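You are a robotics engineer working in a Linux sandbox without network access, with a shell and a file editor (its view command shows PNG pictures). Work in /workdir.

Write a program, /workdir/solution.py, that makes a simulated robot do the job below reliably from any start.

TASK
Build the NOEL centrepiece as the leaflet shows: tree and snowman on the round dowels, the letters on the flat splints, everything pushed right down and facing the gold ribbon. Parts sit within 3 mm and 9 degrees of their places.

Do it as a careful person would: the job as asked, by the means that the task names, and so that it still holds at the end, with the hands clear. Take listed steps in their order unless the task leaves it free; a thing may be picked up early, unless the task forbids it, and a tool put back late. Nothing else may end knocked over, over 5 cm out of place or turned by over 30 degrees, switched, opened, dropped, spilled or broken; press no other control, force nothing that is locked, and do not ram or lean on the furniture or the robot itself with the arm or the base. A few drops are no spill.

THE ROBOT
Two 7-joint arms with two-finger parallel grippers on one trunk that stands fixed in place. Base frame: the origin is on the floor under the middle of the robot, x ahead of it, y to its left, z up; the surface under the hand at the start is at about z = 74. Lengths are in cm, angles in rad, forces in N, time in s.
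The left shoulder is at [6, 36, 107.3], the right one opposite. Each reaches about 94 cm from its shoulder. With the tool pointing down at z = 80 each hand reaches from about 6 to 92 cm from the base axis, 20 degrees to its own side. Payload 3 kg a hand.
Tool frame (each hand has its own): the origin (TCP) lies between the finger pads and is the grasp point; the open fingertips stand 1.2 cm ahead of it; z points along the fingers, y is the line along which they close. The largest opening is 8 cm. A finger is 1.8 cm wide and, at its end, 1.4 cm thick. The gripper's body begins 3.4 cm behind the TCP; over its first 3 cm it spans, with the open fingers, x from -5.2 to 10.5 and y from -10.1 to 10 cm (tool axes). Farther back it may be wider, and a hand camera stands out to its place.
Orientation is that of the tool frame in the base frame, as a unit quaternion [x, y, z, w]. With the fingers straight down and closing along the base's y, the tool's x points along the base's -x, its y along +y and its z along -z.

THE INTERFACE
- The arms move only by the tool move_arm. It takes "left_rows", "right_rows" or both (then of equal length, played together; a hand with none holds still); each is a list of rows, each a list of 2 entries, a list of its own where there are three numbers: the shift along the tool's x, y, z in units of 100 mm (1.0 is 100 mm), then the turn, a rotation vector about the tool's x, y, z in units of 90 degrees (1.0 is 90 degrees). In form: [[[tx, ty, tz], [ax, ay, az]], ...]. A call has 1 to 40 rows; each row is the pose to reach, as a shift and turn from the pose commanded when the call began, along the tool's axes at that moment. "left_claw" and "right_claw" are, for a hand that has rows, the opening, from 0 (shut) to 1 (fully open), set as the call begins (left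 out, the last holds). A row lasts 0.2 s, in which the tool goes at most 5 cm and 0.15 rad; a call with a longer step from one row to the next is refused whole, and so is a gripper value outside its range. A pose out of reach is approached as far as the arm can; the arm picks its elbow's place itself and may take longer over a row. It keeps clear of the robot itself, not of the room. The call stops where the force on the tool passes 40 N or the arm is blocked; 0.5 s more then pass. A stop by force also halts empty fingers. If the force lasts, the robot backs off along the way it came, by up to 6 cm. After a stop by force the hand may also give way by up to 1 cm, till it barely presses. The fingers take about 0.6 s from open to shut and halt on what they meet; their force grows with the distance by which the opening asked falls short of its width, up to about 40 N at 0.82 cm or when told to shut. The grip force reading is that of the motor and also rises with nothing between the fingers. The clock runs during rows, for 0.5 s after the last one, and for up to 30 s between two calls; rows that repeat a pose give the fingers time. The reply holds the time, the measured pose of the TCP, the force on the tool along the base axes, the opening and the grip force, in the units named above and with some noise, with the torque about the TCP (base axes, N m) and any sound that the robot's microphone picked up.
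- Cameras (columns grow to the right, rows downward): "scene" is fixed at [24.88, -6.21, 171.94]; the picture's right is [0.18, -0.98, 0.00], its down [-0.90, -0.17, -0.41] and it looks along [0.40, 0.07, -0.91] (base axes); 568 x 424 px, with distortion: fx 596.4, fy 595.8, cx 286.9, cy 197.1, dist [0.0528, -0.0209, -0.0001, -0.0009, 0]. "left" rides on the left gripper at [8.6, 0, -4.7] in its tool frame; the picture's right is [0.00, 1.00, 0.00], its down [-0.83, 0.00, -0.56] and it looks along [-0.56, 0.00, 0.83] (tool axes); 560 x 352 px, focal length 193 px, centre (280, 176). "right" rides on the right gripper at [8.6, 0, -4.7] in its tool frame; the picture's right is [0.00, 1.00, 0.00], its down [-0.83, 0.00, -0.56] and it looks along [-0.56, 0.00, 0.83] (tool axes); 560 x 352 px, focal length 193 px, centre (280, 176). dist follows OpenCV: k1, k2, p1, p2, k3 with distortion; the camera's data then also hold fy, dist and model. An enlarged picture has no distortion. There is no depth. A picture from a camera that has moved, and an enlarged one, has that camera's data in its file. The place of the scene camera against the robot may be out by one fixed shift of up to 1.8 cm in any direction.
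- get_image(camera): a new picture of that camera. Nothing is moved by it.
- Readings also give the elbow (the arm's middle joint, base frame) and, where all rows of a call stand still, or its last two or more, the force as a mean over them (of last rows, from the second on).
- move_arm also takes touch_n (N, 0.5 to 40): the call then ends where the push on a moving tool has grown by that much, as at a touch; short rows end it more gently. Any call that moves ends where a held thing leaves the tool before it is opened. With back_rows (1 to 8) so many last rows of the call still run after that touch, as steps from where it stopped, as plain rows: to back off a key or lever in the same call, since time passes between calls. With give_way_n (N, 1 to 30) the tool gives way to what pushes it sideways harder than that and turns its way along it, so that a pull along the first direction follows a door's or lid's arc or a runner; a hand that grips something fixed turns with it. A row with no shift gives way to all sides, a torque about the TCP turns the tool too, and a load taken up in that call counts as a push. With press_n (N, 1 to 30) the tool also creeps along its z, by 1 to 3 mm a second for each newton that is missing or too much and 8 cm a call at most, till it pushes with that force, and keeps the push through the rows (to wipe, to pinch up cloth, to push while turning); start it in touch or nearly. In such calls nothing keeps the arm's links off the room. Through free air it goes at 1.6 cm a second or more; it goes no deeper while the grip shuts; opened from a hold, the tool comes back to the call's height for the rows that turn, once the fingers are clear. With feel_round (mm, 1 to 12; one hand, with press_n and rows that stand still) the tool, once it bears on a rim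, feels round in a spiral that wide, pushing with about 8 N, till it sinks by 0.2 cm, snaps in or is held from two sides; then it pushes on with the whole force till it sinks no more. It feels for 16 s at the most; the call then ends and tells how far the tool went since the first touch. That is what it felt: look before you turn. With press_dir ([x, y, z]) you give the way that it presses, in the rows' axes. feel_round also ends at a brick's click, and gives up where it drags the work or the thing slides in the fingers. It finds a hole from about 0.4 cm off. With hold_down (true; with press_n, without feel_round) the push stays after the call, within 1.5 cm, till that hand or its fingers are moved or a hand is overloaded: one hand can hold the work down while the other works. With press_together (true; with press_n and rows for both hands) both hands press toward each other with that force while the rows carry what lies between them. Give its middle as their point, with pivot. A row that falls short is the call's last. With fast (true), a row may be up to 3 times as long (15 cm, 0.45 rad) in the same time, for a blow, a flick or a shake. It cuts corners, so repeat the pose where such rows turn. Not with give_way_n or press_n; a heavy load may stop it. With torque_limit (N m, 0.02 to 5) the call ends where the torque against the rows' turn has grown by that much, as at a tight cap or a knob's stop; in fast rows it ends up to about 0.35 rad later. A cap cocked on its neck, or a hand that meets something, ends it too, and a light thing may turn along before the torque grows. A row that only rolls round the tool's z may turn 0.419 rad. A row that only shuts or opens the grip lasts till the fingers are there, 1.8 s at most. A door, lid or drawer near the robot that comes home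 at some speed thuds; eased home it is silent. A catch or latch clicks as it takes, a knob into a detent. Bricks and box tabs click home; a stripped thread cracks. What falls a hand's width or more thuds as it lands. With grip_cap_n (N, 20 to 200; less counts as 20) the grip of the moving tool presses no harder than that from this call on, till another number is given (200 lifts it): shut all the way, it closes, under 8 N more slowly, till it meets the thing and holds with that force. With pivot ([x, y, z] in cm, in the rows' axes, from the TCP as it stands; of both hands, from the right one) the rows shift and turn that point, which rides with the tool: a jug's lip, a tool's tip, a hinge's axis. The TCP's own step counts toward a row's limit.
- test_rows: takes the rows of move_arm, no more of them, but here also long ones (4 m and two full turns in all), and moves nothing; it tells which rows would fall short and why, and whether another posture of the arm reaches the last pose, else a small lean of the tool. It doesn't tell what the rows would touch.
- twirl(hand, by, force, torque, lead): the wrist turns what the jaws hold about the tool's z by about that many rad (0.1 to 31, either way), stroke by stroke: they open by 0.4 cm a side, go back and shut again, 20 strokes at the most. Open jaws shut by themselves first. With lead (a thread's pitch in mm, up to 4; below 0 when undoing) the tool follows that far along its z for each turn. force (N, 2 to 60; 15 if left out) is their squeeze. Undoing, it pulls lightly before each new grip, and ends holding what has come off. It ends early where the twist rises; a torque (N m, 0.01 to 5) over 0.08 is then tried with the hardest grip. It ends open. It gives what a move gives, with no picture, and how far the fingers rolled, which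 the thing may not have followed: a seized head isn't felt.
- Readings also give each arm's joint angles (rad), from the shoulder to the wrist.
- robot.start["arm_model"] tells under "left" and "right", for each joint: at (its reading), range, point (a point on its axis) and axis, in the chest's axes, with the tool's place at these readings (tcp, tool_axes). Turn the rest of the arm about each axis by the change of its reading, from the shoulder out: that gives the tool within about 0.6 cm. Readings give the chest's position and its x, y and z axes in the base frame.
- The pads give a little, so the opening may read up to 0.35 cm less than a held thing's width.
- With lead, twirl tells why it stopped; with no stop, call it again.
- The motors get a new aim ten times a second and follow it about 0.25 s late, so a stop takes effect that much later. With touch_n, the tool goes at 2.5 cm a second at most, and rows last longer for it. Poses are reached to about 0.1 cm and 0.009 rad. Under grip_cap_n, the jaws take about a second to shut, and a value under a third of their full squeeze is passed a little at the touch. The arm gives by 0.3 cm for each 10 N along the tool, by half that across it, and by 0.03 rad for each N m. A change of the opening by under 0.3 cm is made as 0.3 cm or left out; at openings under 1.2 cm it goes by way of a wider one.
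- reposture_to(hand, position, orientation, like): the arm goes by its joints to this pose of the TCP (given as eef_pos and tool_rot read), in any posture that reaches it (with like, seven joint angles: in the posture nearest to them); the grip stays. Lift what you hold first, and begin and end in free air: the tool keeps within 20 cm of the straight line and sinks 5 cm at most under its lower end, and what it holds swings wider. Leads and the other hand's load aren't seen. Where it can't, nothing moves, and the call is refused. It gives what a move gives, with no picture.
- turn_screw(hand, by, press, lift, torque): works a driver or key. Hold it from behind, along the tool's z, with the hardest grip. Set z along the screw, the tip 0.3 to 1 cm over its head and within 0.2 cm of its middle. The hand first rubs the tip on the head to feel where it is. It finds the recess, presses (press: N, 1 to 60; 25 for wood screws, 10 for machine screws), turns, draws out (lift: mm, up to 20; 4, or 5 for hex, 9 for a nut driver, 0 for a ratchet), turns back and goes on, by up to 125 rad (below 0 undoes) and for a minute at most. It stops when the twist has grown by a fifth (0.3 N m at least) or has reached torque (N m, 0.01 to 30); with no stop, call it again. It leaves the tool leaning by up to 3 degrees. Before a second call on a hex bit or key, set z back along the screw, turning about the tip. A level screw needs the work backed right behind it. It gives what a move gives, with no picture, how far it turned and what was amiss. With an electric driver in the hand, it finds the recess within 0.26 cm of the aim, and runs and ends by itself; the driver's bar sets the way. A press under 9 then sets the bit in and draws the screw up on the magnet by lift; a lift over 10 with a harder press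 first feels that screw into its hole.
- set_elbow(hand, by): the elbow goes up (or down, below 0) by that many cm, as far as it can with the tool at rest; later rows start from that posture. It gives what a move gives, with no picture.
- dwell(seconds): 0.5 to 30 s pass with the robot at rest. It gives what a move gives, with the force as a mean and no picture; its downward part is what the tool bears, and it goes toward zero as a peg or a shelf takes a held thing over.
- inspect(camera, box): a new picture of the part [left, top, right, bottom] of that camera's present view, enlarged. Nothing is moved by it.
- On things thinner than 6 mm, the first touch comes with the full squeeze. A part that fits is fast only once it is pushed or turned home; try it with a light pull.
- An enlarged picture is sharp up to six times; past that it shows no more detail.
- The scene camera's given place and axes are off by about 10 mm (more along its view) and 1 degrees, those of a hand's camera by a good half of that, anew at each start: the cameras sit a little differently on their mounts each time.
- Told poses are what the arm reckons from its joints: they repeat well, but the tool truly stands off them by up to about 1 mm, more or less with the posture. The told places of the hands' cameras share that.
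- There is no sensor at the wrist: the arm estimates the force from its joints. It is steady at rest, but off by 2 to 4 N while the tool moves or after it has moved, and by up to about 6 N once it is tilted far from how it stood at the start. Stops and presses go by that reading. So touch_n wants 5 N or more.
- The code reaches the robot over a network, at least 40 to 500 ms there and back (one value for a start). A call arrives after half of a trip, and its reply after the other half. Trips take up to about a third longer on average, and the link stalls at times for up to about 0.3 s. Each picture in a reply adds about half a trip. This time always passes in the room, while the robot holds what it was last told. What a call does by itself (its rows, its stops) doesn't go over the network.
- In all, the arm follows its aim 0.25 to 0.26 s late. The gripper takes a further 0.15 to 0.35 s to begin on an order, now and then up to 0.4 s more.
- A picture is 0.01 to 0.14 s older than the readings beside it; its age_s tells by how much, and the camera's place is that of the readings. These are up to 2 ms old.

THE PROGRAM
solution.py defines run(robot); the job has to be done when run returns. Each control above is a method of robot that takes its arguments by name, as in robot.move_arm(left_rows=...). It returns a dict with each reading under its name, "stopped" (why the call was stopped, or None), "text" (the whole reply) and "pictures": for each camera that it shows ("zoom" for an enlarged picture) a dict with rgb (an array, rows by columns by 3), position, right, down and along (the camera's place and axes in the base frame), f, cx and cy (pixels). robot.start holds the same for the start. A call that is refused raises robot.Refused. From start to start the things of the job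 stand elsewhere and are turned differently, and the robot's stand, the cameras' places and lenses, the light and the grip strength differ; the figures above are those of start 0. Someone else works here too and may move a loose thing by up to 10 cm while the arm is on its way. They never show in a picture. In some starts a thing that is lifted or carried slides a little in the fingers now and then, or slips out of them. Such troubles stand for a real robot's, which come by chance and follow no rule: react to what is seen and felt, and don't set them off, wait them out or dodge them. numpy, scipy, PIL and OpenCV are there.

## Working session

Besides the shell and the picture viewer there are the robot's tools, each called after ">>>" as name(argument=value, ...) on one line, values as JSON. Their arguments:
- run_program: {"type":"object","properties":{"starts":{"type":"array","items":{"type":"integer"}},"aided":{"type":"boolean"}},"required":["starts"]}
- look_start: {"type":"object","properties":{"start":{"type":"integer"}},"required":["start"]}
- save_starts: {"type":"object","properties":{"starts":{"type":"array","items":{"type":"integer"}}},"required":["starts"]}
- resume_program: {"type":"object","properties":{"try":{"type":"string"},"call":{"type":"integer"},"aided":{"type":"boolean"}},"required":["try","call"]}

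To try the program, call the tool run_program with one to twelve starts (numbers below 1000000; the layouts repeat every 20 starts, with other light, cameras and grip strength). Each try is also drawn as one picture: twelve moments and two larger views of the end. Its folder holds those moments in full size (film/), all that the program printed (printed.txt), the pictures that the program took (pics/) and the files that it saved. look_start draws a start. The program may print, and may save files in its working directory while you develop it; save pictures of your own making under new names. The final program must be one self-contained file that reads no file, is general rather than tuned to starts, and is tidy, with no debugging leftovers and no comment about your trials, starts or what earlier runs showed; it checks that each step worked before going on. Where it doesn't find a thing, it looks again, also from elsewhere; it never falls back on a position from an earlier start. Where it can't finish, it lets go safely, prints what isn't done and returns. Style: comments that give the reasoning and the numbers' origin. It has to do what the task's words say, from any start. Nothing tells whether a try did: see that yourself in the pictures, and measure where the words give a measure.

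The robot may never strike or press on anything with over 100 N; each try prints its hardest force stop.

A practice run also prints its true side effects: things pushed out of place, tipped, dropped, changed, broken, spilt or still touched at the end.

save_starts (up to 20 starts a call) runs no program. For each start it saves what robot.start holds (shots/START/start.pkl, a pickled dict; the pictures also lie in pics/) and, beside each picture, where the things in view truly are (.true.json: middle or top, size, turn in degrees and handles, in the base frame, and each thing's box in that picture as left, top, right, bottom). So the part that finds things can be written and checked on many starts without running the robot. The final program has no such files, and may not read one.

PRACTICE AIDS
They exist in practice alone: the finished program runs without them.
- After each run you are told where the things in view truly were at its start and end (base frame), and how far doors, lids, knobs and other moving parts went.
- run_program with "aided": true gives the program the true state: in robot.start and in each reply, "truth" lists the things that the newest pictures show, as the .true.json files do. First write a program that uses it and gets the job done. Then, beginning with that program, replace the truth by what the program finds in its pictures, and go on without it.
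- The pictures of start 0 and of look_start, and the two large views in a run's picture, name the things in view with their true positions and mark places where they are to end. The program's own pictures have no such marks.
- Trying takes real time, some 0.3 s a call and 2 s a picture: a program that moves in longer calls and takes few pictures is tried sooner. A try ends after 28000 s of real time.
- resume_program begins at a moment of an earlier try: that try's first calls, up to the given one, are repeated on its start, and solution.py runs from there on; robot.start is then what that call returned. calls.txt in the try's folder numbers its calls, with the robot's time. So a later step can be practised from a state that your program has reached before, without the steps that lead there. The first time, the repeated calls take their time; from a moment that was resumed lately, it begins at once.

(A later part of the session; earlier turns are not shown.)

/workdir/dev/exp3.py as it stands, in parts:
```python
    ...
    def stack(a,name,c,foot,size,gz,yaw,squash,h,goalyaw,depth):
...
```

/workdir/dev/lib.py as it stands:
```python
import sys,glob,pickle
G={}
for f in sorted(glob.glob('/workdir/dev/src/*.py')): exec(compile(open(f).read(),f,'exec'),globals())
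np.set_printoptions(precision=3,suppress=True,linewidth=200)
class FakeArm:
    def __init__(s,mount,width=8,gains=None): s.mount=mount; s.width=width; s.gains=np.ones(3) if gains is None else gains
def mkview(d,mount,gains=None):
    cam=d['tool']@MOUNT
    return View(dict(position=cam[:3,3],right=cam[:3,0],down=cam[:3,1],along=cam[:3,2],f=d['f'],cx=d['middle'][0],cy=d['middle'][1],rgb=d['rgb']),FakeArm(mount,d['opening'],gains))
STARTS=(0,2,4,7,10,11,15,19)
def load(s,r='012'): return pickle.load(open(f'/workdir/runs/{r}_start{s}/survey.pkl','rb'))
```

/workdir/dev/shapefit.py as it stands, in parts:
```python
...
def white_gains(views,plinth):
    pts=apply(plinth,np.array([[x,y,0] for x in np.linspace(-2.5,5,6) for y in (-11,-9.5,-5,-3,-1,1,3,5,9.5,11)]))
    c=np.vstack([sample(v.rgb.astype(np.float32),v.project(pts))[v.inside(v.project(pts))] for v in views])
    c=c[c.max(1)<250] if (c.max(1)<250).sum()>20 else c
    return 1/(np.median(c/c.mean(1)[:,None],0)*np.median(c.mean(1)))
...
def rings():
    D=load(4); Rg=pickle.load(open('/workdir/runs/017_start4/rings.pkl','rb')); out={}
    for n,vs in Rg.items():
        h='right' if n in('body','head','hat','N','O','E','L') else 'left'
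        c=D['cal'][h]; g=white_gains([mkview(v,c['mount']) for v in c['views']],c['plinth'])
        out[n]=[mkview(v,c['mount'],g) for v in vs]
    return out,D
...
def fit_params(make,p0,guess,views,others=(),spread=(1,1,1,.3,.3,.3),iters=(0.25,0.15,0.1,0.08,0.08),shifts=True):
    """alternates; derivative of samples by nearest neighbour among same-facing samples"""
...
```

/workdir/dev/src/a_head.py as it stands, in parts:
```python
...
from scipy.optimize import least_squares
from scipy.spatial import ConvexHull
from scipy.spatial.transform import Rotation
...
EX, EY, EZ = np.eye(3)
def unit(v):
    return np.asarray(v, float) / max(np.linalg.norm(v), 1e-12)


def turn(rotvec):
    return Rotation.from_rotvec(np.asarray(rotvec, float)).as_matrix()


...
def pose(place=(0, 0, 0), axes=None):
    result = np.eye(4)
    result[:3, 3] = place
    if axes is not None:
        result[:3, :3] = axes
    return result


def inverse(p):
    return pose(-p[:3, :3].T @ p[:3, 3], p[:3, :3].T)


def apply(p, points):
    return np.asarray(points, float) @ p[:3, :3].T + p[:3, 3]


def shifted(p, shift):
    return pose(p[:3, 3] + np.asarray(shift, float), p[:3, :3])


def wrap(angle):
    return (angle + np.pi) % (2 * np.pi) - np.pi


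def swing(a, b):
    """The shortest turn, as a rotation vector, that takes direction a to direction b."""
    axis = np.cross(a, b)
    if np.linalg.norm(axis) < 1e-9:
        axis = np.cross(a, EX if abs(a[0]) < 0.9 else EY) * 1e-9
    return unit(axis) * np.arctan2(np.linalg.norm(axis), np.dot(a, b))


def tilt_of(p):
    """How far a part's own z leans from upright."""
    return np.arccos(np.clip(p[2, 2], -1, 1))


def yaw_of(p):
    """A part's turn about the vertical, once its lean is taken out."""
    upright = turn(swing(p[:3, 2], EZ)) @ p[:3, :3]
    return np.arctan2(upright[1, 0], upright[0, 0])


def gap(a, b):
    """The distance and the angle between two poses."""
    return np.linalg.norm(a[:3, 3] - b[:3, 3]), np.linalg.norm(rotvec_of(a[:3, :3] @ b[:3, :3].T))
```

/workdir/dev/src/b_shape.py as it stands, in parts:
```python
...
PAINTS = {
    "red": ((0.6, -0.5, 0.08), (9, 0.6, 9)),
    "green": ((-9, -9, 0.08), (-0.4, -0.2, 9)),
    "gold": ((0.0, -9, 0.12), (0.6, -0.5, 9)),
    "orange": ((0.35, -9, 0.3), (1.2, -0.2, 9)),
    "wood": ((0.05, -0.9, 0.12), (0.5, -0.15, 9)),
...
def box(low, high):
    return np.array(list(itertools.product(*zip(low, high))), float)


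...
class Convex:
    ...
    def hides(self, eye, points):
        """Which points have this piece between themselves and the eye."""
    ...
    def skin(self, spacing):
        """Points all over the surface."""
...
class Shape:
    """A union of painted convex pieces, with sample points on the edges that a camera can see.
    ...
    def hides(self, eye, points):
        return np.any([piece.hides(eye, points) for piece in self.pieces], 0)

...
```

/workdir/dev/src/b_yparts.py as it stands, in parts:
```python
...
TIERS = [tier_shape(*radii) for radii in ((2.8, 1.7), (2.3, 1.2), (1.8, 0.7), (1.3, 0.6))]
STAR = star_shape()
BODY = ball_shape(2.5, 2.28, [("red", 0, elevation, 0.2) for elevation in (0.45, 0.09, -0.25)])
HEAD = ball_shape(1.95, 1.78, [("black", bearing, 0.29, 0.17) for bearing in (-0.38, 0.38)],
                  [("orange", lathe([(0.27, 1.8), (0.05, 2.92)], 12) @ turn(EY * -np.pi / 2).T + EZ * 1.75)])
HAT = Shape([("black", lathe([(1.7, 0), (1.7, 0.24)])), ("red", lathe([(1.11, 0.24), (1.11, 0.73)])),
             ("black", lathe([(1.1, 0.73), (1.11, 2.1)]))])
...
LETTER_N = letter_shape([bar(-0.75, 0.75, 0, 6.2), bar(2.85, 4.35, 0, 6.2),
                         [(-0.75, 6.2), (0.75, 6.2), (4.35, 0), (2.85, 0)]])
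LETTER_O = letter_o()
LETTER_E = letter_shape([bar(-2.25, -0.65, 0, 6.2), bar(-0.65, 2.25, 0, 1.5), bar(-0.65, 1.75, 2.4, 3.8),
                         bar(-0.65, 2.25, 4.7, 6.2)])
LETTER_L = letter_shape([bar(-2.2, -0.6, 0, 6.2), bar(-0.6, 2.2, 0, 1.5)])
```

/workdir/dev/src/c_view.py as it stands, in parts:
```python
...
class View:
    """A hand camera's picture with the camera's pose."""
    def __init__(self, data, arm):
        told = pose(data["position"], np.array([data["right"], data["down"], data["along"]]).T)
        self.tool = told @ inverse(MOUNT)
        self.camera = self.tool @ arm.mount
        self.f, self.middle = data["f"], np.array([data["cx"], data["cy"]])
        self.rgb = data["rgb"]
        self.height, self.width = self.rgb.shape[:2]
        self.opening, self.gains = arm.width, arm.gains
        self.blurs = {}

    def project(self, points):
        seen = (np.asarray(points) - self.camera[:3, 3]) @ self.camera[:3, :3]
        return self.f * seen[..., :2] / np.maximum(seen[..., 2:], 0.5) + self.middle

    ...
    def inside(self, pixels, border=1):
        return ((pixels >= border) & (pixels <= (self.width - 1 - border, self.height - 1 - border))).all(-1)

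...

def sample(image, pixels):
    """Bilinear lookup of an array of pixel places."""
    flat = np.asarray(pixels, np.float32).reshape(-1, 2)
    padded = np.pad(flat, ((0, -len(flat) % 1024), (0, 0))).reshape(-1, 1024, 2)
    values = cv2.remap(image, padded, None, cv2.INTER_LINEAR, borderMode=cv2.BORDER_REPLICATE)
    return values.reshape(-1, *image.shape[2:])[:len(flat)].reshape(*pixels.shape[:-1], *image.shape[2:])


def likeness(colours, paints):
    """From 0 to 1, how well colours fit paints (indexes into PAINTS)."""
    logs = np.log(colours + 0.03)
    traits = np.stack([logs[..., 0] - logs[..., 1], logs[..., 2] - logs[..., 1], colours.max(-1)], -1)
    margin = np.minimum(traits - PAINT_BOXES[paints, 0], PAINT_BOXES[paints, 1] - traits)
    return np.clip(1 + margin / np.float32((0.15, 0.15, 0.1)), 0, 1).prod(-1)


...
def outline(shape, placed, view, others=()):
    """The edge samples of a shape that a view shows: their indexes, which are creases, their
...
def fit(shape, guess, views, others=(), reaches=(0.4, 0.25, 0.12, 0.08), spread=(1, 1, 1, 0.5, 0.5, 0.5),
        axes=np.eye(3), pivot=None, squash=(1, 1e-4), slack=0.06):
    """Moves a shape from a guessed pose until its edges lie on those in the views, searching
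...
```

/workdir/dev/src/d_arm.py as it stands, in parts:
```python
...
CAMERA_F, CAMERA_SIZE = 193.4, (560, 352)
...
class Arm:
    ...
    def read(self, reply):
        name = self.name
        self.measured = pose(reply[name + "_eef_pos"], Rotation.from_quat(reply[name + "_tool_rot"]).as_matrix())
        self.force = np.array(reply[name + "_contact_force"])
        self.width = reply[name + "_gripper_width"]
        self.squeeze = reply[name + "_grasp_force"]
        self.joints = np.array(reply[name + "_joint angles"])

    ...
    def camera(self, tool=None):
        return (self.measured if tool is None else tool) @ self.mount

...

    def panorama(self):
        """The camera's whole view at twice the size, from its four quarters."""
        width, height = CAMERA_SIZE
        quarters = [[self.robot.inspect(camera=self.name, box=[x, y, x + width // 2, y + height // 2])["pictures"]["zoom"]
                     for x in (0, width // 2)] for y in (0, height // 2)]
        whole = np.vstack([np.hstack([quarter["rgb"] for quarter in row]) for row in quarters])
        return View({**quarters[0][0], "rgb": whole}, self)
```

View /tmp/m.png

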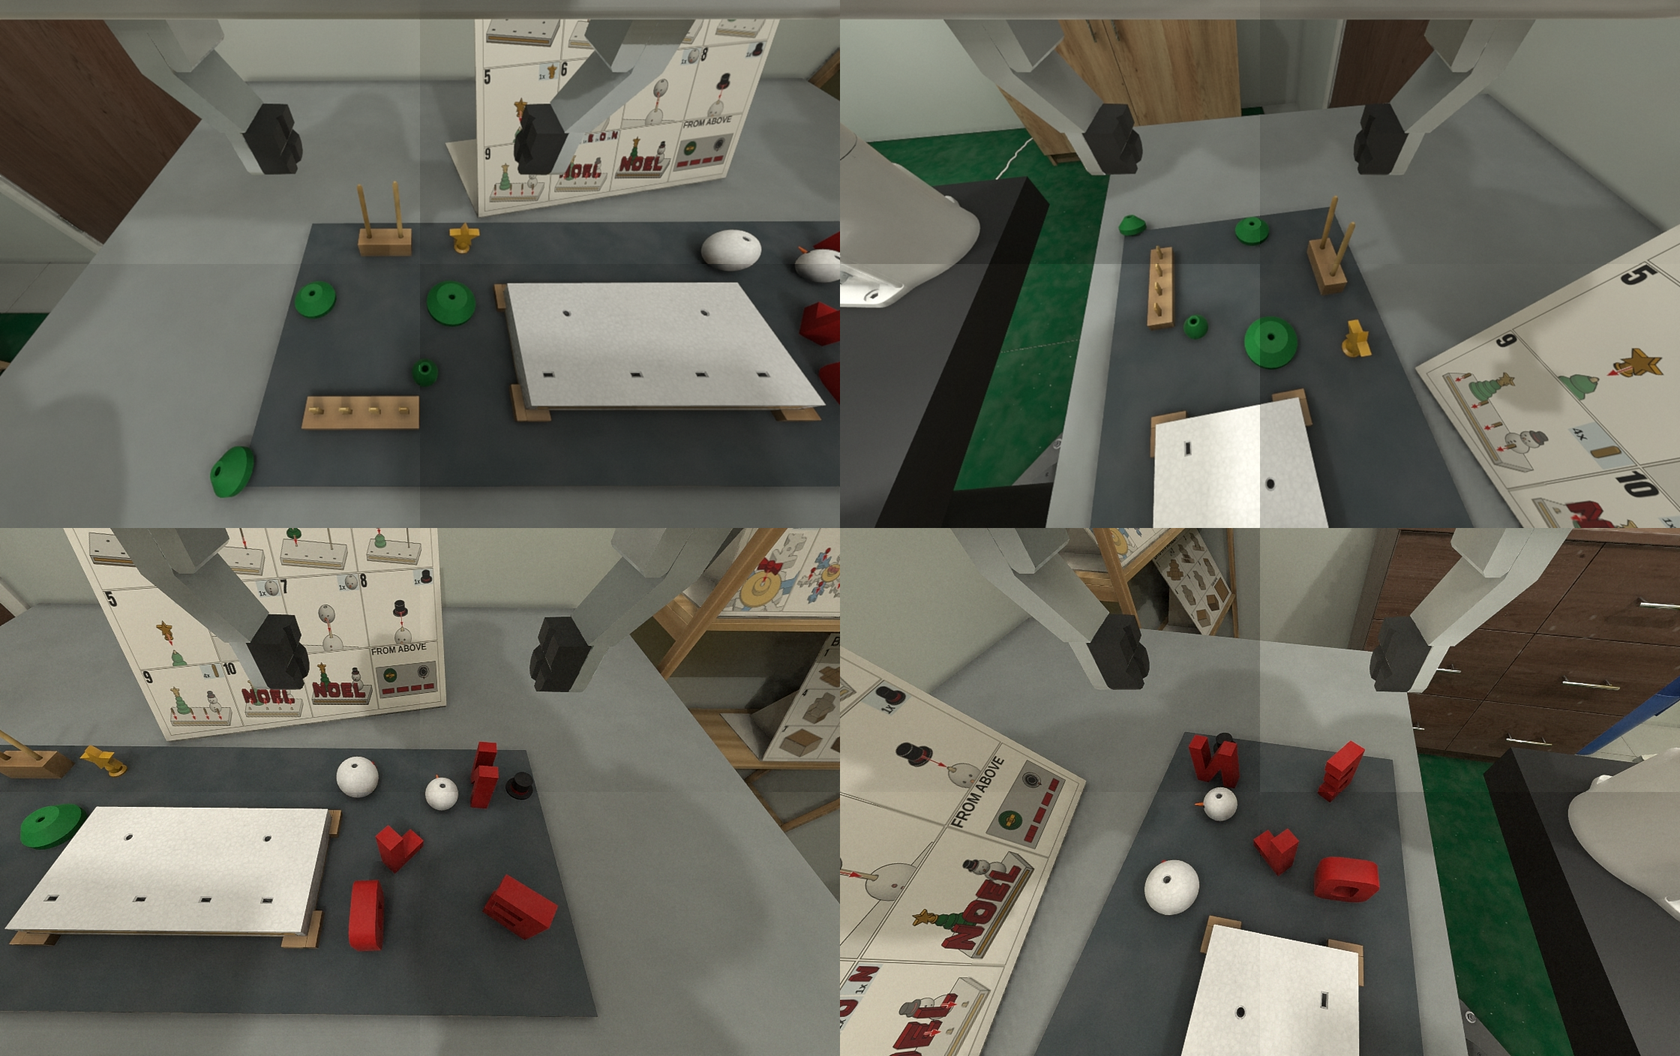

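```bash
cd /workdir; python3 - <<'E'
p='/workdir/dev/src/d_arm.py'
s=open(p).read()
s=s[:s.index("    def panorama")]+'''    def panorama(self):
        """The camera's whole view at twice the size, from its four quarters."""
        width, height = CAMERA_SIZE[0] // 2, CAMERA_SIZE[1] // 2
        quarters = [self.robot.inspect(camera=self.name, box=[x, y, x + width, y + height])["pictures"]["zoom"]
                    for y in (0, height) for x in (0, width)]
        return View({**quarters[0], "rgb": stitch([quarter["rgb"] for quarter in quarters])}, self)
'''
open(p,'w').write(s)
p='/workdir/dev/src/c_view.py'
s=open(p).read()
s=s.replace('''def likeness(''','''def stitch(quarters):
    """One picture from four. Each has its own exposure, so they are evened out at the seams."""
    def beside(left, right):
        ratio = np.median((right[:, 0].sum(1) + 1) / (left[:, -1].sum(1) + 1)) ** 0.5
        return np.hstack([left * ratio, right / ratio]).astype(np.float32)

    upper, lower = (beside(*pair).swapaxes(0, 1) for pair in np.float32(quarters).reshape(2, 2, *quarters[0].shape))
    return np.ascontiguousarray(beside(upper, lower).swapaxes(0, 1))


def likeness(''')
s=s.replace("self.blurs = {}","self.blurs, self.maps = {}, {}")
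s=s.replace('''

def sample(image''','''
    def paint_maps(self, paint, tolerance):
        """Where the paint shows, and where its edges run for each of eight directions of their
        normals, smeared by the tolerance in pixels."""
        size = 2 * int(np.ceil(tolerance)) + 1
        if (paint, size) not in self.maps:
            colours = self.colours(1)
            painted = likeness(colours, list(PAINTS).index(paint))
            dx, dy = (cv2.Sobel(colours, -1, *order, scale=0.25) for order in ((1, 0), (0, 1)))
            xx, xy, yy = (dx * dx).sum(2), (dx * dy).sum(2), (dy * dy).sum(2)
            contrast = np.sqrt(xx + yy) / (colours.max(2) + 0.15)
            strength = contrast / (contrast + 0.06) * (contrast > 0.025) * cv2.dilate(painted, np.ones((5, 5)))
            direction = np.arctan2(2 * xy, xx - yy)  # twice the normal's angle
            edges = [strength * np.maximum(np.cos(direction - k * np.pi / 4), 0) ** 2 for k in range(8)]
            edges = [cv2.blur(cv2.dilate(np.uint8(255 * edge), np.ones((size - 2,) * 2)), (size,) * 2) for edge in edges]
            self.maps[paint, size] = np.uint8(255 * painted), np.array(edges)
        return self.maps[paint, size]

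    def nearest(self, points):
        """Row and column indexes of the pixels that show the points."""
        pixels = (self.project(points) + 0.5).astype(np.int32)
        return np.clip(pixels[..., 1], 0, self.height - 1), np.clip(pixels[..., 0], 0, self.width - 1)


def sample(image''')
open(p,'w').write(s)
E
cat > dev/src/c_wsearch.py <<'E'
# ---------------------------------------------------------------- searching for a shape


def best_views(views, point, count=5):
    """The views that show a point largest."""
    return sorted((v for v in views if v.inside(v.project(point), 15) and v.scale(point) < v.f / 6),
                  key=lambda v: -v.scale(point))[:count]


def turns_about_z(axes, count, span=2 * np.pi):
    return [turn(EZ * span * k / count) @ axes for k in range(count)]


def painted_cells(paint, cells, views, cell):
    """Those ground cells near which most views agree that something of this paint stands."""
    standing = np.zeros(len(cells), bool)
    for height in (0.3, 1.0, 2.0):
        points, votes, seeing = cells + EZ * height, 0, 0
        for view in views:
            sees = view.inside(view.project(points))
            votes = votes + sees * view.paint_maps(paint, 2.5)[0][view.nearest(points)] / 255
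            seeing = seeing + sees
        standing |= (votes > 0.55 * seeing) & (votes > 1.2)
    near = KDTree(cells[standing]).query(cells, distance_upper_bound=5 * cell)[0] if standing.any() else np.inf
    return cells[np.isfinite(near) & np.ones(len(cells), bool)]


def search(shape, stances, cells, views, count=6, tile=6.0, tolerance=2.5):
    """The poses, among the stances (axes) set down on the cells, whose outlines lie best on
    edges of the shape's paint. Within a tile the outline is taken to be the same."""
    found = []
    tiles = np.unique(cells[:, :2] // tile, axis=0, return_inverse=True)[1].ravel()
    for group in (cells[tiles == k] for k in np.unique(tiles)):
        centre = group.mean(0)
        chosen = best_views(views, centre + EZ)
        for axes in stances if len(chosen) > 1 else ():
            middle = axes @ shape.middle
            placed = pose(centre - (*middle[:2], (shape.corners @ axes[2]).min()), axes)
            body = apply(placed, 0.8 * shape.skin[::max(len(shape.skin) // 12, 1)] + 0.2 * shape.middle)
            scores = []
            for view in chosen:
                index, _, points, _, normals = outline(shape, placed, view)
                keep = np.flatnonzero(shape.paints[index] == list(PAINTS).index(shape.paint))
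                if len(keep) > 10:
                    keep = keep[np.linspace(0, len(keep) - 1, 48).astype(int)]
                    painted, edges = view.paint_maps(shape.paint, tolerance)
                    directions = np.round(np.arctan2(normals[keep, 1], normals[keep, 0]) * 8 / np.pi).astype(int) % 8
                    shifts = (group - centre)[:, None]
                    scores.append(edges[(directions, *view.nearest(points[keep] + shifts))].mean(1)
                                  * (0.3 + painted[view.nearest(body + shifts)].mean(1) / 255))
            if len(scores) > 1:
                score = np.sum(scores, 0) / (len(scores) + 0.3)
                found.append((score.max(), shifted(placed, group[score.argmax()] - centre)))
    kept = []
    for _, placed in sorted(found, key=lambda entry: -entry[0]):
        if all(np.linalg.norm(apply(placed, shape.middle) - apply(other, shape.middle)) > 0.8
               or gap(placed, other)[1] > 0.7 for other in kept):
            kept.append(placed)
            if len(kept) == count:
                break
    return kept


def turn_ball(shape, placed, views, others=()):
    """A ball's outline says nothing of its turn: this is the turn that puts its bore, beads and
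    nose on spots of their paints."""
    ball = shape.pieces[0].middle
    spots = [(paint, middle, 0.35) for paint, middle, *_ in shape.marks]
    spots += [("orange", piece.middle, -0.2) for piece in shape.pieces[1:]]
    heights = np.linspace(1, -1, 300)
    ups = np.c_[np.sqrt(1 - heights ** 2) * np.cos(2.4 * np.arange(300)),
                np.sqrt(1 - heights ** 2) * np.sin(2.4 * np.arange(300)), heights]  # an even spiral
    choices = np.array([turn(swing(EZ, up)) for up in ups])[:, None] @ np.array(turns_about_z(np.eye(3), 48))
    choices = choices.reshape(-1, 3, 3)
    centre, score = apply(placed, ball), 0.3 * (choices[:, 2, 2] > 0.999)  # most often it stands
    for view in views:
        scale, eye = view.scale(centre), view.camera[:3, 3]
        fine, coarse = view.colours(0.05 * scale), view.colours(0.4 * scale)
        contrast = np.clip(np.linalg.norm(fine - coarse, axis=2) / (coarse.max(2) + 0.1) / 0.3 - 0.2, 0, 1)
        contrast *= fine.min(2) < coarse.min(2)
        for paint, middle, facing in spots:
            shown = cv2.GaussianBlur(likeness(fine, list(PAINTS).index(paint)) * contrast, (0, 0), 0.15 * scale)
            arms = choices @ (middle - ball)
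            sees = arms @ unit(eye - centre) > facing * np.linalg.norm(middle - ball)
            for other, where in others:
                if other.hides(apply(inverse(where), eye), apply(inverse(where), centre[None]))[0]:
                    sees &= False
            score = score + sees * (np.minimum(2 * shown[view.nearest(centre + arms)], 1) - 0.15)
    return pose(centre, choices[score.argmax()]) @ pose(-ball)
E
sed -i 's/^from scipy.spatial import ConvexHull/from scipy.spatial import ConvexHull, KDTree/' dev/src/a_head.py
cat > dev/evalsearch.py <<'E'
import sys,time; sys.path.insert(0,'/workdir/dev')
from shapefit import *
def survey_views(s):
    D=load(s,'018'); views=[]
    for h in ('left','right'):
        c=D['cal'][h]; g=white_gains([mkview(v,c['mount']) for v in c['views']],c['plinth'])
        for v in D['survey'][h]:
            r=v['rgb']; v=dict(v,rgb=stitch([r[:352,:560],r[:352,560:],r[352:,:560],r[352:,560:]])); views.append(mkview(v,c['mount'],g))
    return D,views
if __name__=='__main__':
  for s in map(int,sys.argv[1:]):
    D,views=survey_views(s); P=D['cal']['left']['plinth']; T={t['name']:t for t in D['truth']}
    cell=0.3
    g=np.stack(np.meshgrid(np.arange(-18,32,cell),np.arange(-46,46,cell),indexing='ij'),-1).reshape(-1,2)
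    out=np.max(np.abs(g-(3,0))-(15,38),1); pl=np.max(np.abs(g)-(6.2,12.8),1)
    cells=apply(P,np.vstack([np.c_[g,0*out-2.8][(out<1)&(pl>0)],np.c_[g,0*out-3.7][out>-1]]))
    I=np.eye(3); tilted=[I]+turns_about_z(turn(EX*0.42),8)
    for n,sh,st in [('largest green tree tier',TIERS[0],tilted),('large green tree tier',TIERS[1],tilted),('small green tree tier',TIERS[2],tilted),('smallest green tree tier',TIERS[3],tilted),('gold tree star',STAR,turns_about_z(I,12,np.pi)),('snowman body',BODY,[I]),('snowman head',HEAD,[I]),('black snowman hat',HAT,tilted),
        ('red letter n',LETTER_N,turns_about_z(I,30)),('red letter o',LETTER_O,turns_about_z(I,15,np.pi)),('red letter e',LETTER_E,turns_about_z(I,30)),('red letter l',LETTER_L,turns_about_z(I,30))]:
        t0=time.time(); c=painted_cells(sh.paint,cells,views,cell); cand=search(sh,st,c,views); t1=time.time()
        R=[]
        for X in cand:
            vs=best_views(views,apply(X,sh.middle)); X,sc,seen=fit(sh,X,vs,spread=(.5,.5,.5,.2,.2,.2))
            R.append((sc,X,vs))
        order=np.argsort([-r[0] for r in R]); t=T.get(n)
        sc,X,vs=R[order[0]]
        if sh.paint=='white': X=turn_ball(sh,X,vs); X,sc,_=fit(sh,X,vs,reaches=(.25,.15,.1),spread=(.2,.2,.2,.1,.1,.1))
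        m=apply(X,sh.middle)
        rivals=[r[0] for r in R if np.linalg.norm(apply(r[1],sh.middle)-m)>1 or (sh.paint=='red' and sh is not LETTER_O and gap(r[1],X)[1]>1)]
        print(s,n[-16:].ljust(16),'rank',order[0],'%.2f'%sc,'rival %.2f'%max(rivals,default=0),'err',(m-t['centre']).round(1) if t else m.round(1),'dyaw %4.0f tilt %2.0f/%s'%(np.degrees(wrap(yaw_of(X)-np.radians(t['yaw']+90))) if t else 0,np.degrees(tilt_of(X)),t and t['tilt']),'t %.1f %.1f'%(t1-t0,time.time()-t1))
E
time python3 dev/evalsearch.py 0 14
```

```text
0  green tree tier rank 0 0.86 rival 0.38 err [-0.   0.2 -0. ] dyaw   -0 tilt  0/0 t 2.6 0.3
0  green tree tier rank 1 0.86 rival 0.00 err [-0.   0.1  0. ] dyaw   57 tilt 19/19 t 1.1 0.2
0  green tree tier rank 0 0.85 rival 0.42 err [-0.   0.1 -0.1] dyaw -121 tilt  0/0 t 1.1 0.2
0  green tree tier rank 0 0.87 rival 0.52 err [-0.   0.1  0.1] dyaw   15 tilt  0/0 t 1.0 0.1
0 gold tree star   rank 1 0.74 rival 0.09 err [-0.   0.2  0. ] dyaw  180 tilt  0/0 t 1.8 0.2
0 snowman body     rank 0 0.76 rival 0.33 err [ 0.   0.2 -0.1] dyaw   -0 tilt  2/0 t 2.3 2.4
0 snowman head     rank 0 0.85 rival 0.29 err [-0.1  0.2 -0. ] dyaw    0 tilt  1/0 t 1.0 2.2
0 lack snowman hat rank 4 0.73 rival 0.00 err [-0.1  0.1 -0.1] dyaw  -14 tilt  0/0 t 6.9 0.2
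0 red letter n     rank 0 0.92 rival 0.72 err [-0.1  0.1 -0.1] dyaw    0 tilt  0/0 t 4.3 0.2
0 red letter o     rank 0 0.90 rival 0.51 err [-0.   0.2 -0.1] dyaw   -0 tilt  0/0 t 2.0 0.3
0 red letter e     rank 0 0.79 rival 0.65 err [ 55.1 -33.5  77.9] dyaw    0 tilt  0/None t 3.2 0.2
0 red letter l     rank 0 0.87 rival 0.61 err [ 68.7 -27.   77.9] dyaw    0 tilt  0/None t 2.5 0.2
14  green tree tier rank 2 0.87 rival 0.22 err [-0.   0.  -0.1] dyaw  -45 tilt  0/0 t 2.6 0.3
14  green tree tier rank 0 0.89 rival 0.37 err [-0.   0.  -0.2] dyaw  -84 tilt  0/0 t 1.4 0.2
14  green tree tier rank 3 0.86 rival 0.43 err [ 0.   0.  -0.1] dyaw -121 tilt 23/23 t 1.4 0.2
14  green tree tier rank 0 0.88 rival 0.43 err [-0.   0.  -0.1] dyaw  143 tilt  0/0 t 1.3 0.1
14 gold tree star   rank 0 0.73 rival 0.17 err [-0.1  0.  -0. ] dyaw   -0 tilt  0/0 t 1.5 0.2
14 snowman body     rank 0 0.84 rival 0.35 err [-0.1  0.1 -0. ] dyaw    1 tilt  2/0 t 2.2 2.2
14 snowman head     rank 0 0.90 rival 0.38 err [-0.2  0.1 -0. ] dyaw    1 tilt  1/0 t 1.1 2.2
14 lack snowman hat rank 0 0.54 rival 0.00 err [-0.   0.1 -0.1] dyaw  149 tilt  0/0 t 6.7 0.2
14 red letter n     rank 0 0.83 rival 0.65 err [-0.1  0.1 -0.1] dyaw    0 tilt  0/0 t 4.7 0.3
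14 red letter o     rank 0 0.89 rival 0.53 err [-0.   0.1 -0.1] dyaw  180 tilt  0/0 t 2.3 0.3
14 red letter e     rank 0 0.88 rival 0.70 err [ 41.6 -36.6  77.9] dyaw    0 tilt  0/None t 3.6 0.2
14 red letter l     rank 0 0.92 rival 0.64 err [ 48.  -26.1  77.9] dyaw    0 tilt  0/None t 2.9 0.2
real	1m15.917s
user	1m14.869s
sys	0m0.967s
```

```bash
cd /workdir; (python3 dev/evalsearch.py 1 3 > /tmp/a.txt & python3 dev/evalsearch.py 11 17 > /tmp/b.txt; wait); cat /tmp/a.txt /tmp/b.txt | sed 's/ t [0-9. ]*$//; s/green tree tier/tier/; s/  */ /g' | cut -c1-90
```

```text
1 tier rank 0 0.86 rival 0.00 err [ 0. 0.1 -0.1] dyaw -0 tilt 0/0
1 tier rank 0 0.88 rival 0.36 err [-0. 0.1 -0.2] dyaw -90 tilt 20/20
1 tier rank 0 0.88 rival 0.46 err [ 0. 0.1 -0.2] dyaw -37 tilt 0/0
1 tier rank 0 0.91 rival 0.52 err [-0. 0.1 -0.2] dyaw 3 tilt 1/0
1 gold tree star rank 0 0.72 rival 0.23 err [-0. 0.1 -0.1] dyaw -0 tilt 0/0
1 snowman body rank 0 0.77 rival 0.30 err [-0. -0. -0.1] dyaw -1 tilt 1/0
1 snowman head rank 0 0.72 rival 0.31 err [-0. -0.2 -0.1] dyaw -0 tilt 0/0
1 lack snowman hat rank 0 0.68 rival 0.36 err [-0.1 -0.1 -0.2] dyaw -166 tilt 0/0
1 red letter n rank 0 0.90 rival 0.67 err [-0. -0.1 -0.2] dyaw 0 tilt 0/0
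1 red letter o rank 1 0.93 rival 0.52 err [-0.1 -0.1 -0.2] dyaw 180 tilt 0/0
1 red letter e rank 0 0.90 rival 0.70 err [-0.1 -0.1 -0.2] dyaw 0 tilt 0/0
1 red letter l rank 0 0.91 rival 0.69 err [ 46.1 -14.5 77.8] dyaw 0 tilt 0/None
3 tier rank 0 0.86 rival 0.37 err [ 0. -0.1 -0.1] dyaw 0 tilt 0/0
3 tier rank 0 0.76 rival 0.38 err [ 0. -0.1 -0.2] dyaw 91 tilt 0/0
3 tier rank 0 0.84 rival 0.00 err [ 0. -0.1 -0.2] dyaw 112 tilt 1/0
3 tier rank 0 0.88 rival 0.46 err [ 0. -0.1 -0.2] dyaw -66 tilt 1/0
3 gold tree star rank 0 0.73 rival 0.16 err [-0. -0.1 -0.1] dyaw -0 tilt 0/0
3 snowman body rank 0 0.79 rival 0.32 err [-0. 0. 0.] dyaw 1 tilt 1/0
3 snowman head rank 0 0.81 rival 0.27 err [ 0. -0.1 -0. ] dyaw -0 tilt 1/0
3 lack snowman hat rank 4 0.73 rival 0.00 err [ 0. 0. -0.1] dyaw 158 tilt 0/0
3 red letter n rank 0 0.86 rival 0.71 err [ 0. -0. -0.1] dyaw -0 tilt 0/0
3 red letter o rank 3 0.92 rival 0.58 err [ 0. -0. -0.1] dyaw 180 tilt 0/0
3 red letter e rank 0 0.85 rival 0.62 err [ 58.9 -31.8 77.8] dyaw 0 tilt 0/None
3 red letter l rank 0 0.84 rival 0.69 err [ 62.9 -18.6 77.9] dyaw 0 tilt 0/None
11 tier rank 0 0.86 rival 0.00 err [ 0.1 -0. -0.1] dyaw -0 tilt 0/0
11 tier rank 3 0.89 rival 0.00 err [ 0. 0. -0.1] dyaw 25 tilt 0/0
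11 tier rank 5 0.79 rival 0.41 err [ 0.1 0. -0.1] dyaw 46 tilt 0/0
11 tier rank 0 0.86 rival 0.46 err [ 0.1 0. -0.1] dyaw 180 tilt 1/0
11 gold tree star rank 0 0.74 rival 0.00 err [ 0.1 -0. -0.1] dyaw -0 tilt 0/0
11 snowman body rank 0 0.82 rival 0.30 err [ 0. -0.1 -0. ] dyaw -4 tilt 2/0
11 snowman head rank 0 0.85 rival 0.29 err [ 0.1 -0.2 -0. ] dyaw -0 tilt 1/0
11 lack snowman hat rank 1 0.66 rival 0.00 err [ 0. -0.1 -0.1] dyaw -135 tilt 1/0
11 red letter n rank 0 0.86 rival 0.73 err [ 0. -0.1 -0.1] dyaw -0 tilt 0/0
11 red letter o rank 0 0.91 rival 0.60 err [ 0. -0.1 -0.1] dyaw -0 tilt 0/0
11 red letter e rank 0 0.82 rival 0.65 err [ 0. -0.1 -0.1] dyaw 0 tilt 0/0
11 red letter l rank 0 0.92 rival 0.65 err [ 0. -0.1 -0.1] dyaw -0 tilt 0/0
17 tier rank 0 0.87 rival 0.32 err [-0. 0.1 -0.1] dyaw -0 tilt 0/0
17 tier rank 2 0.84 rival 0.43 err [ 0. 0. -0.2] dyaw 138 tilt 0/0
17 tier rank 4 0.88 rival 0.40 err [ 0. 0.1 -0.2] dyaw -91 tilt 33/32
17 tier rank 4 0.90 rival 0.46 err [-0. 0. -0.2] dyaw -133 tilt 1/0
17 gold tree star rank 0 0.70 rival 0.00 err [-0. 0. -0.1] dyaw 180 tilt 0/0
17 snowman body rank 0 0.69 rival 0.28 err [ 0.1 -0. -0. ] dyaw -0 tilt 3/0
17 snowman head rank 0 0.78 rival 0.29 err [0.1 0. 0. ] dyaw -0 tilt 0/0
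17 lack snowman hat rank 4 0.74 rival 0.00 err [ 0.1 0. -0.1] dyaw 101 tilt 1/0
17 red letter n rank 0 0.90 rival 0.71 err [ 0.1 -0. -0.1] dyaw -0 tilt 0/0
17 red letter o rank 0 0.88 rival 0.52 err [ 0.1 0. -0.1] dyaw 0 tilt 0/0
17 red letter e rank 0 0.89 rival 0.68 err [ 0.1 0. -0.1] dyaw -0 tilt 0/0
17 red letter l rank 0 0.88 rival 0.67 err [ 0.1 0. -0.1] dyaw 0 tilt 0/0
```

```bash
cd /workdir; cat > /tmp/leaf.py <<'E'
import sys; sys.path.insert(0,'/workdir/dev')
from evalsearch import *
D,views=survey_views(11)
def leaf(w,d,h): return Shape([('white',np.array([(x+t,y,z) for x,z in((0,0),(d,h)) for y in(-w/2,w/2) for t in (0,.3)]))],spacing=1)
ims=[]
for d in (13.5,):
    X=pose((76.7,-7.1,74),turn(EZ*np.radians(-5)))@pose((-9.65,0,0))
    for k in (2,3,6,7):
        v=views[k]; v.rgb=np.clip(v.rgb,0,255).astype(np.uint8); im=v.rgb.copy()
        for dd,col in ((9.65,(255,0,0)),(14,(0,255,0)),(19,(0,0,255))):
            q=v.project(apply(X,np.vstack([np.linspace(a,b,20) for a,b in (((dd,-21,26.5),(0,-21,0)),((0,-21,0),(0,21,0)),((0,21,0),(dd,21,26.5)))])))
            cv2.polylines(im,[q.astype(np.int32)],False,col,1)
        ims.append(im[::-1,::-1])
Image.fromarray(np.vstack([np.hstack(ims[:2]),np.hstack(ims[2:])])).resize((1344,845),Image.LANCZOS).save('/tmp/m.png')
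E
python3 /tmp/leaf.py
```

```text
(no output)
```

View /tmp/m.png

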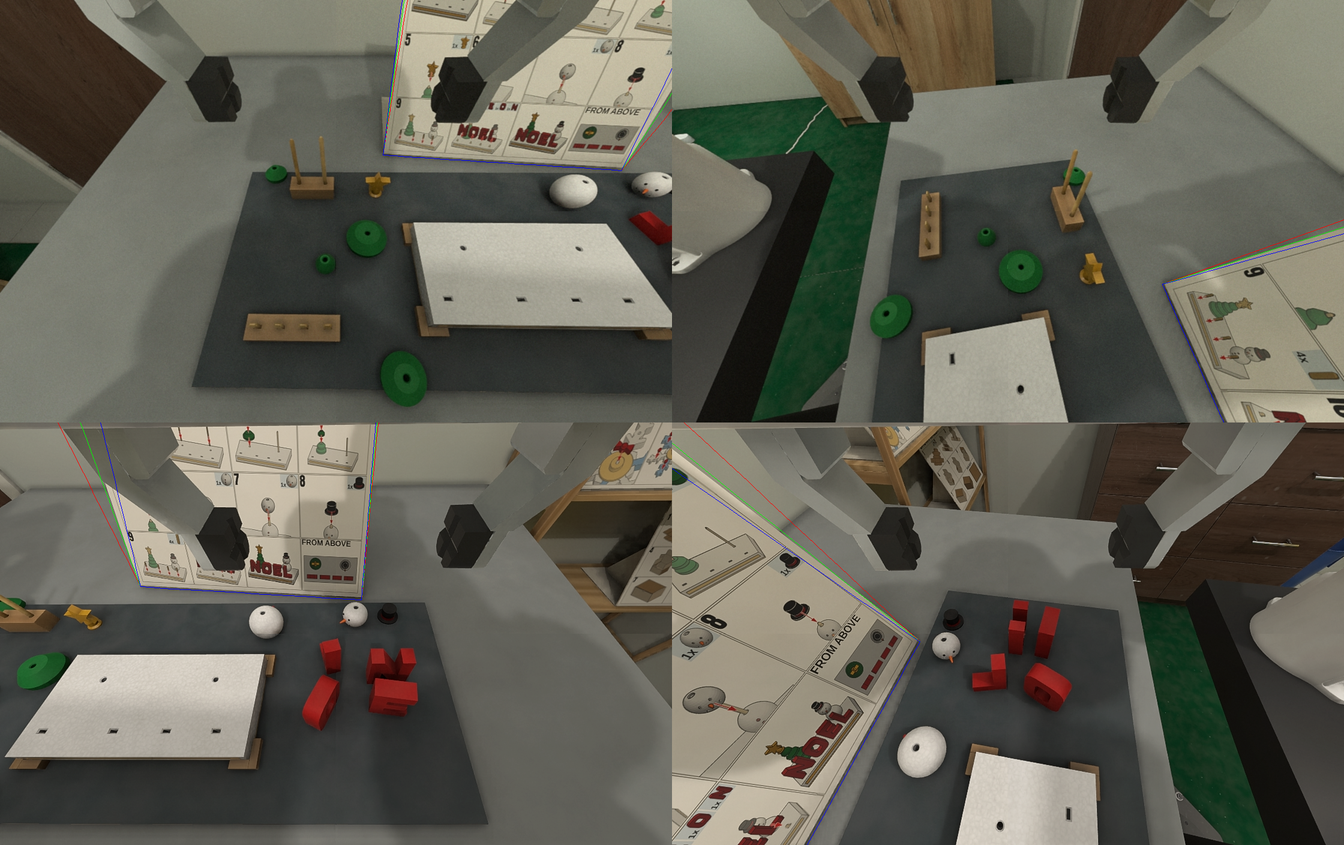

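```bash
cd /workdir
cat > /tmp/br.py <<'E'
import sys; sys.path.insert(0,'/workdir/dev')
from shapefit import *
V,D=rings(); P=D['cal']['left']['plinth']
def br(o,a,b,h): return Shape([('wood',box((sx*u0,sy*v0,0),(sx*u1,sy*v1,h))) for sx in(1,-1) for sy in (1,-1) for u0,v0,u1,v1 in((6.3,12.9-a,6.3+o,12.9+o),(6.3-b,12.9,6.3,12.9+o))],spacing=.3)
PL=(Shape([('white',box((-6.2,-12.8,-2.8),(6.2,12.8,0)))],spacing=.5),P)
p,X,sc=fit_params(br,(1.2,3,3,1.2),shifted(P,(0,0,-2.8)),V['plinth'],[PL],spread=(.2,.2,.1,.002,.002,.01),iters=(.5,.4,.3,.2,.1))
print(p,X[:3,3],P[:3,3],sc)
print(fit(PL[0],P,V['plinth'])[0][:3,3])
for n,S,g in (('srack',Shape([('wood',box((-1.3,-5.2,0),(1.3,5.2,1.4)))]),(39.3,17.9,74.9)),('drack',Shape([('wood',box((-1.3,-3.3,0),(1.3,3.3,2.4)))]),(59.1,17,74.9))):
    print(n,(inverse(P)@fit(S,pose(g),V[n])[0])[:3,3])
E
python3 /tmp/br.py; grep -h -i -m3 "test_rows" -r runs/*/calls.txt | head -3; grep -h -i -E "short|reach" runs/00*/printed.txt | head -8 | cut -c1-400
```

```text
[0.86  2.255 2.662 0.938] [45.786 -9.94  74.836] [45.902 -9.976 77.612] 0.7391501778783219
[45.814 -9.934 77.628]
srack [-6.556 27.926 -2.865]
drack [13.35  27.001 -2.827]
```

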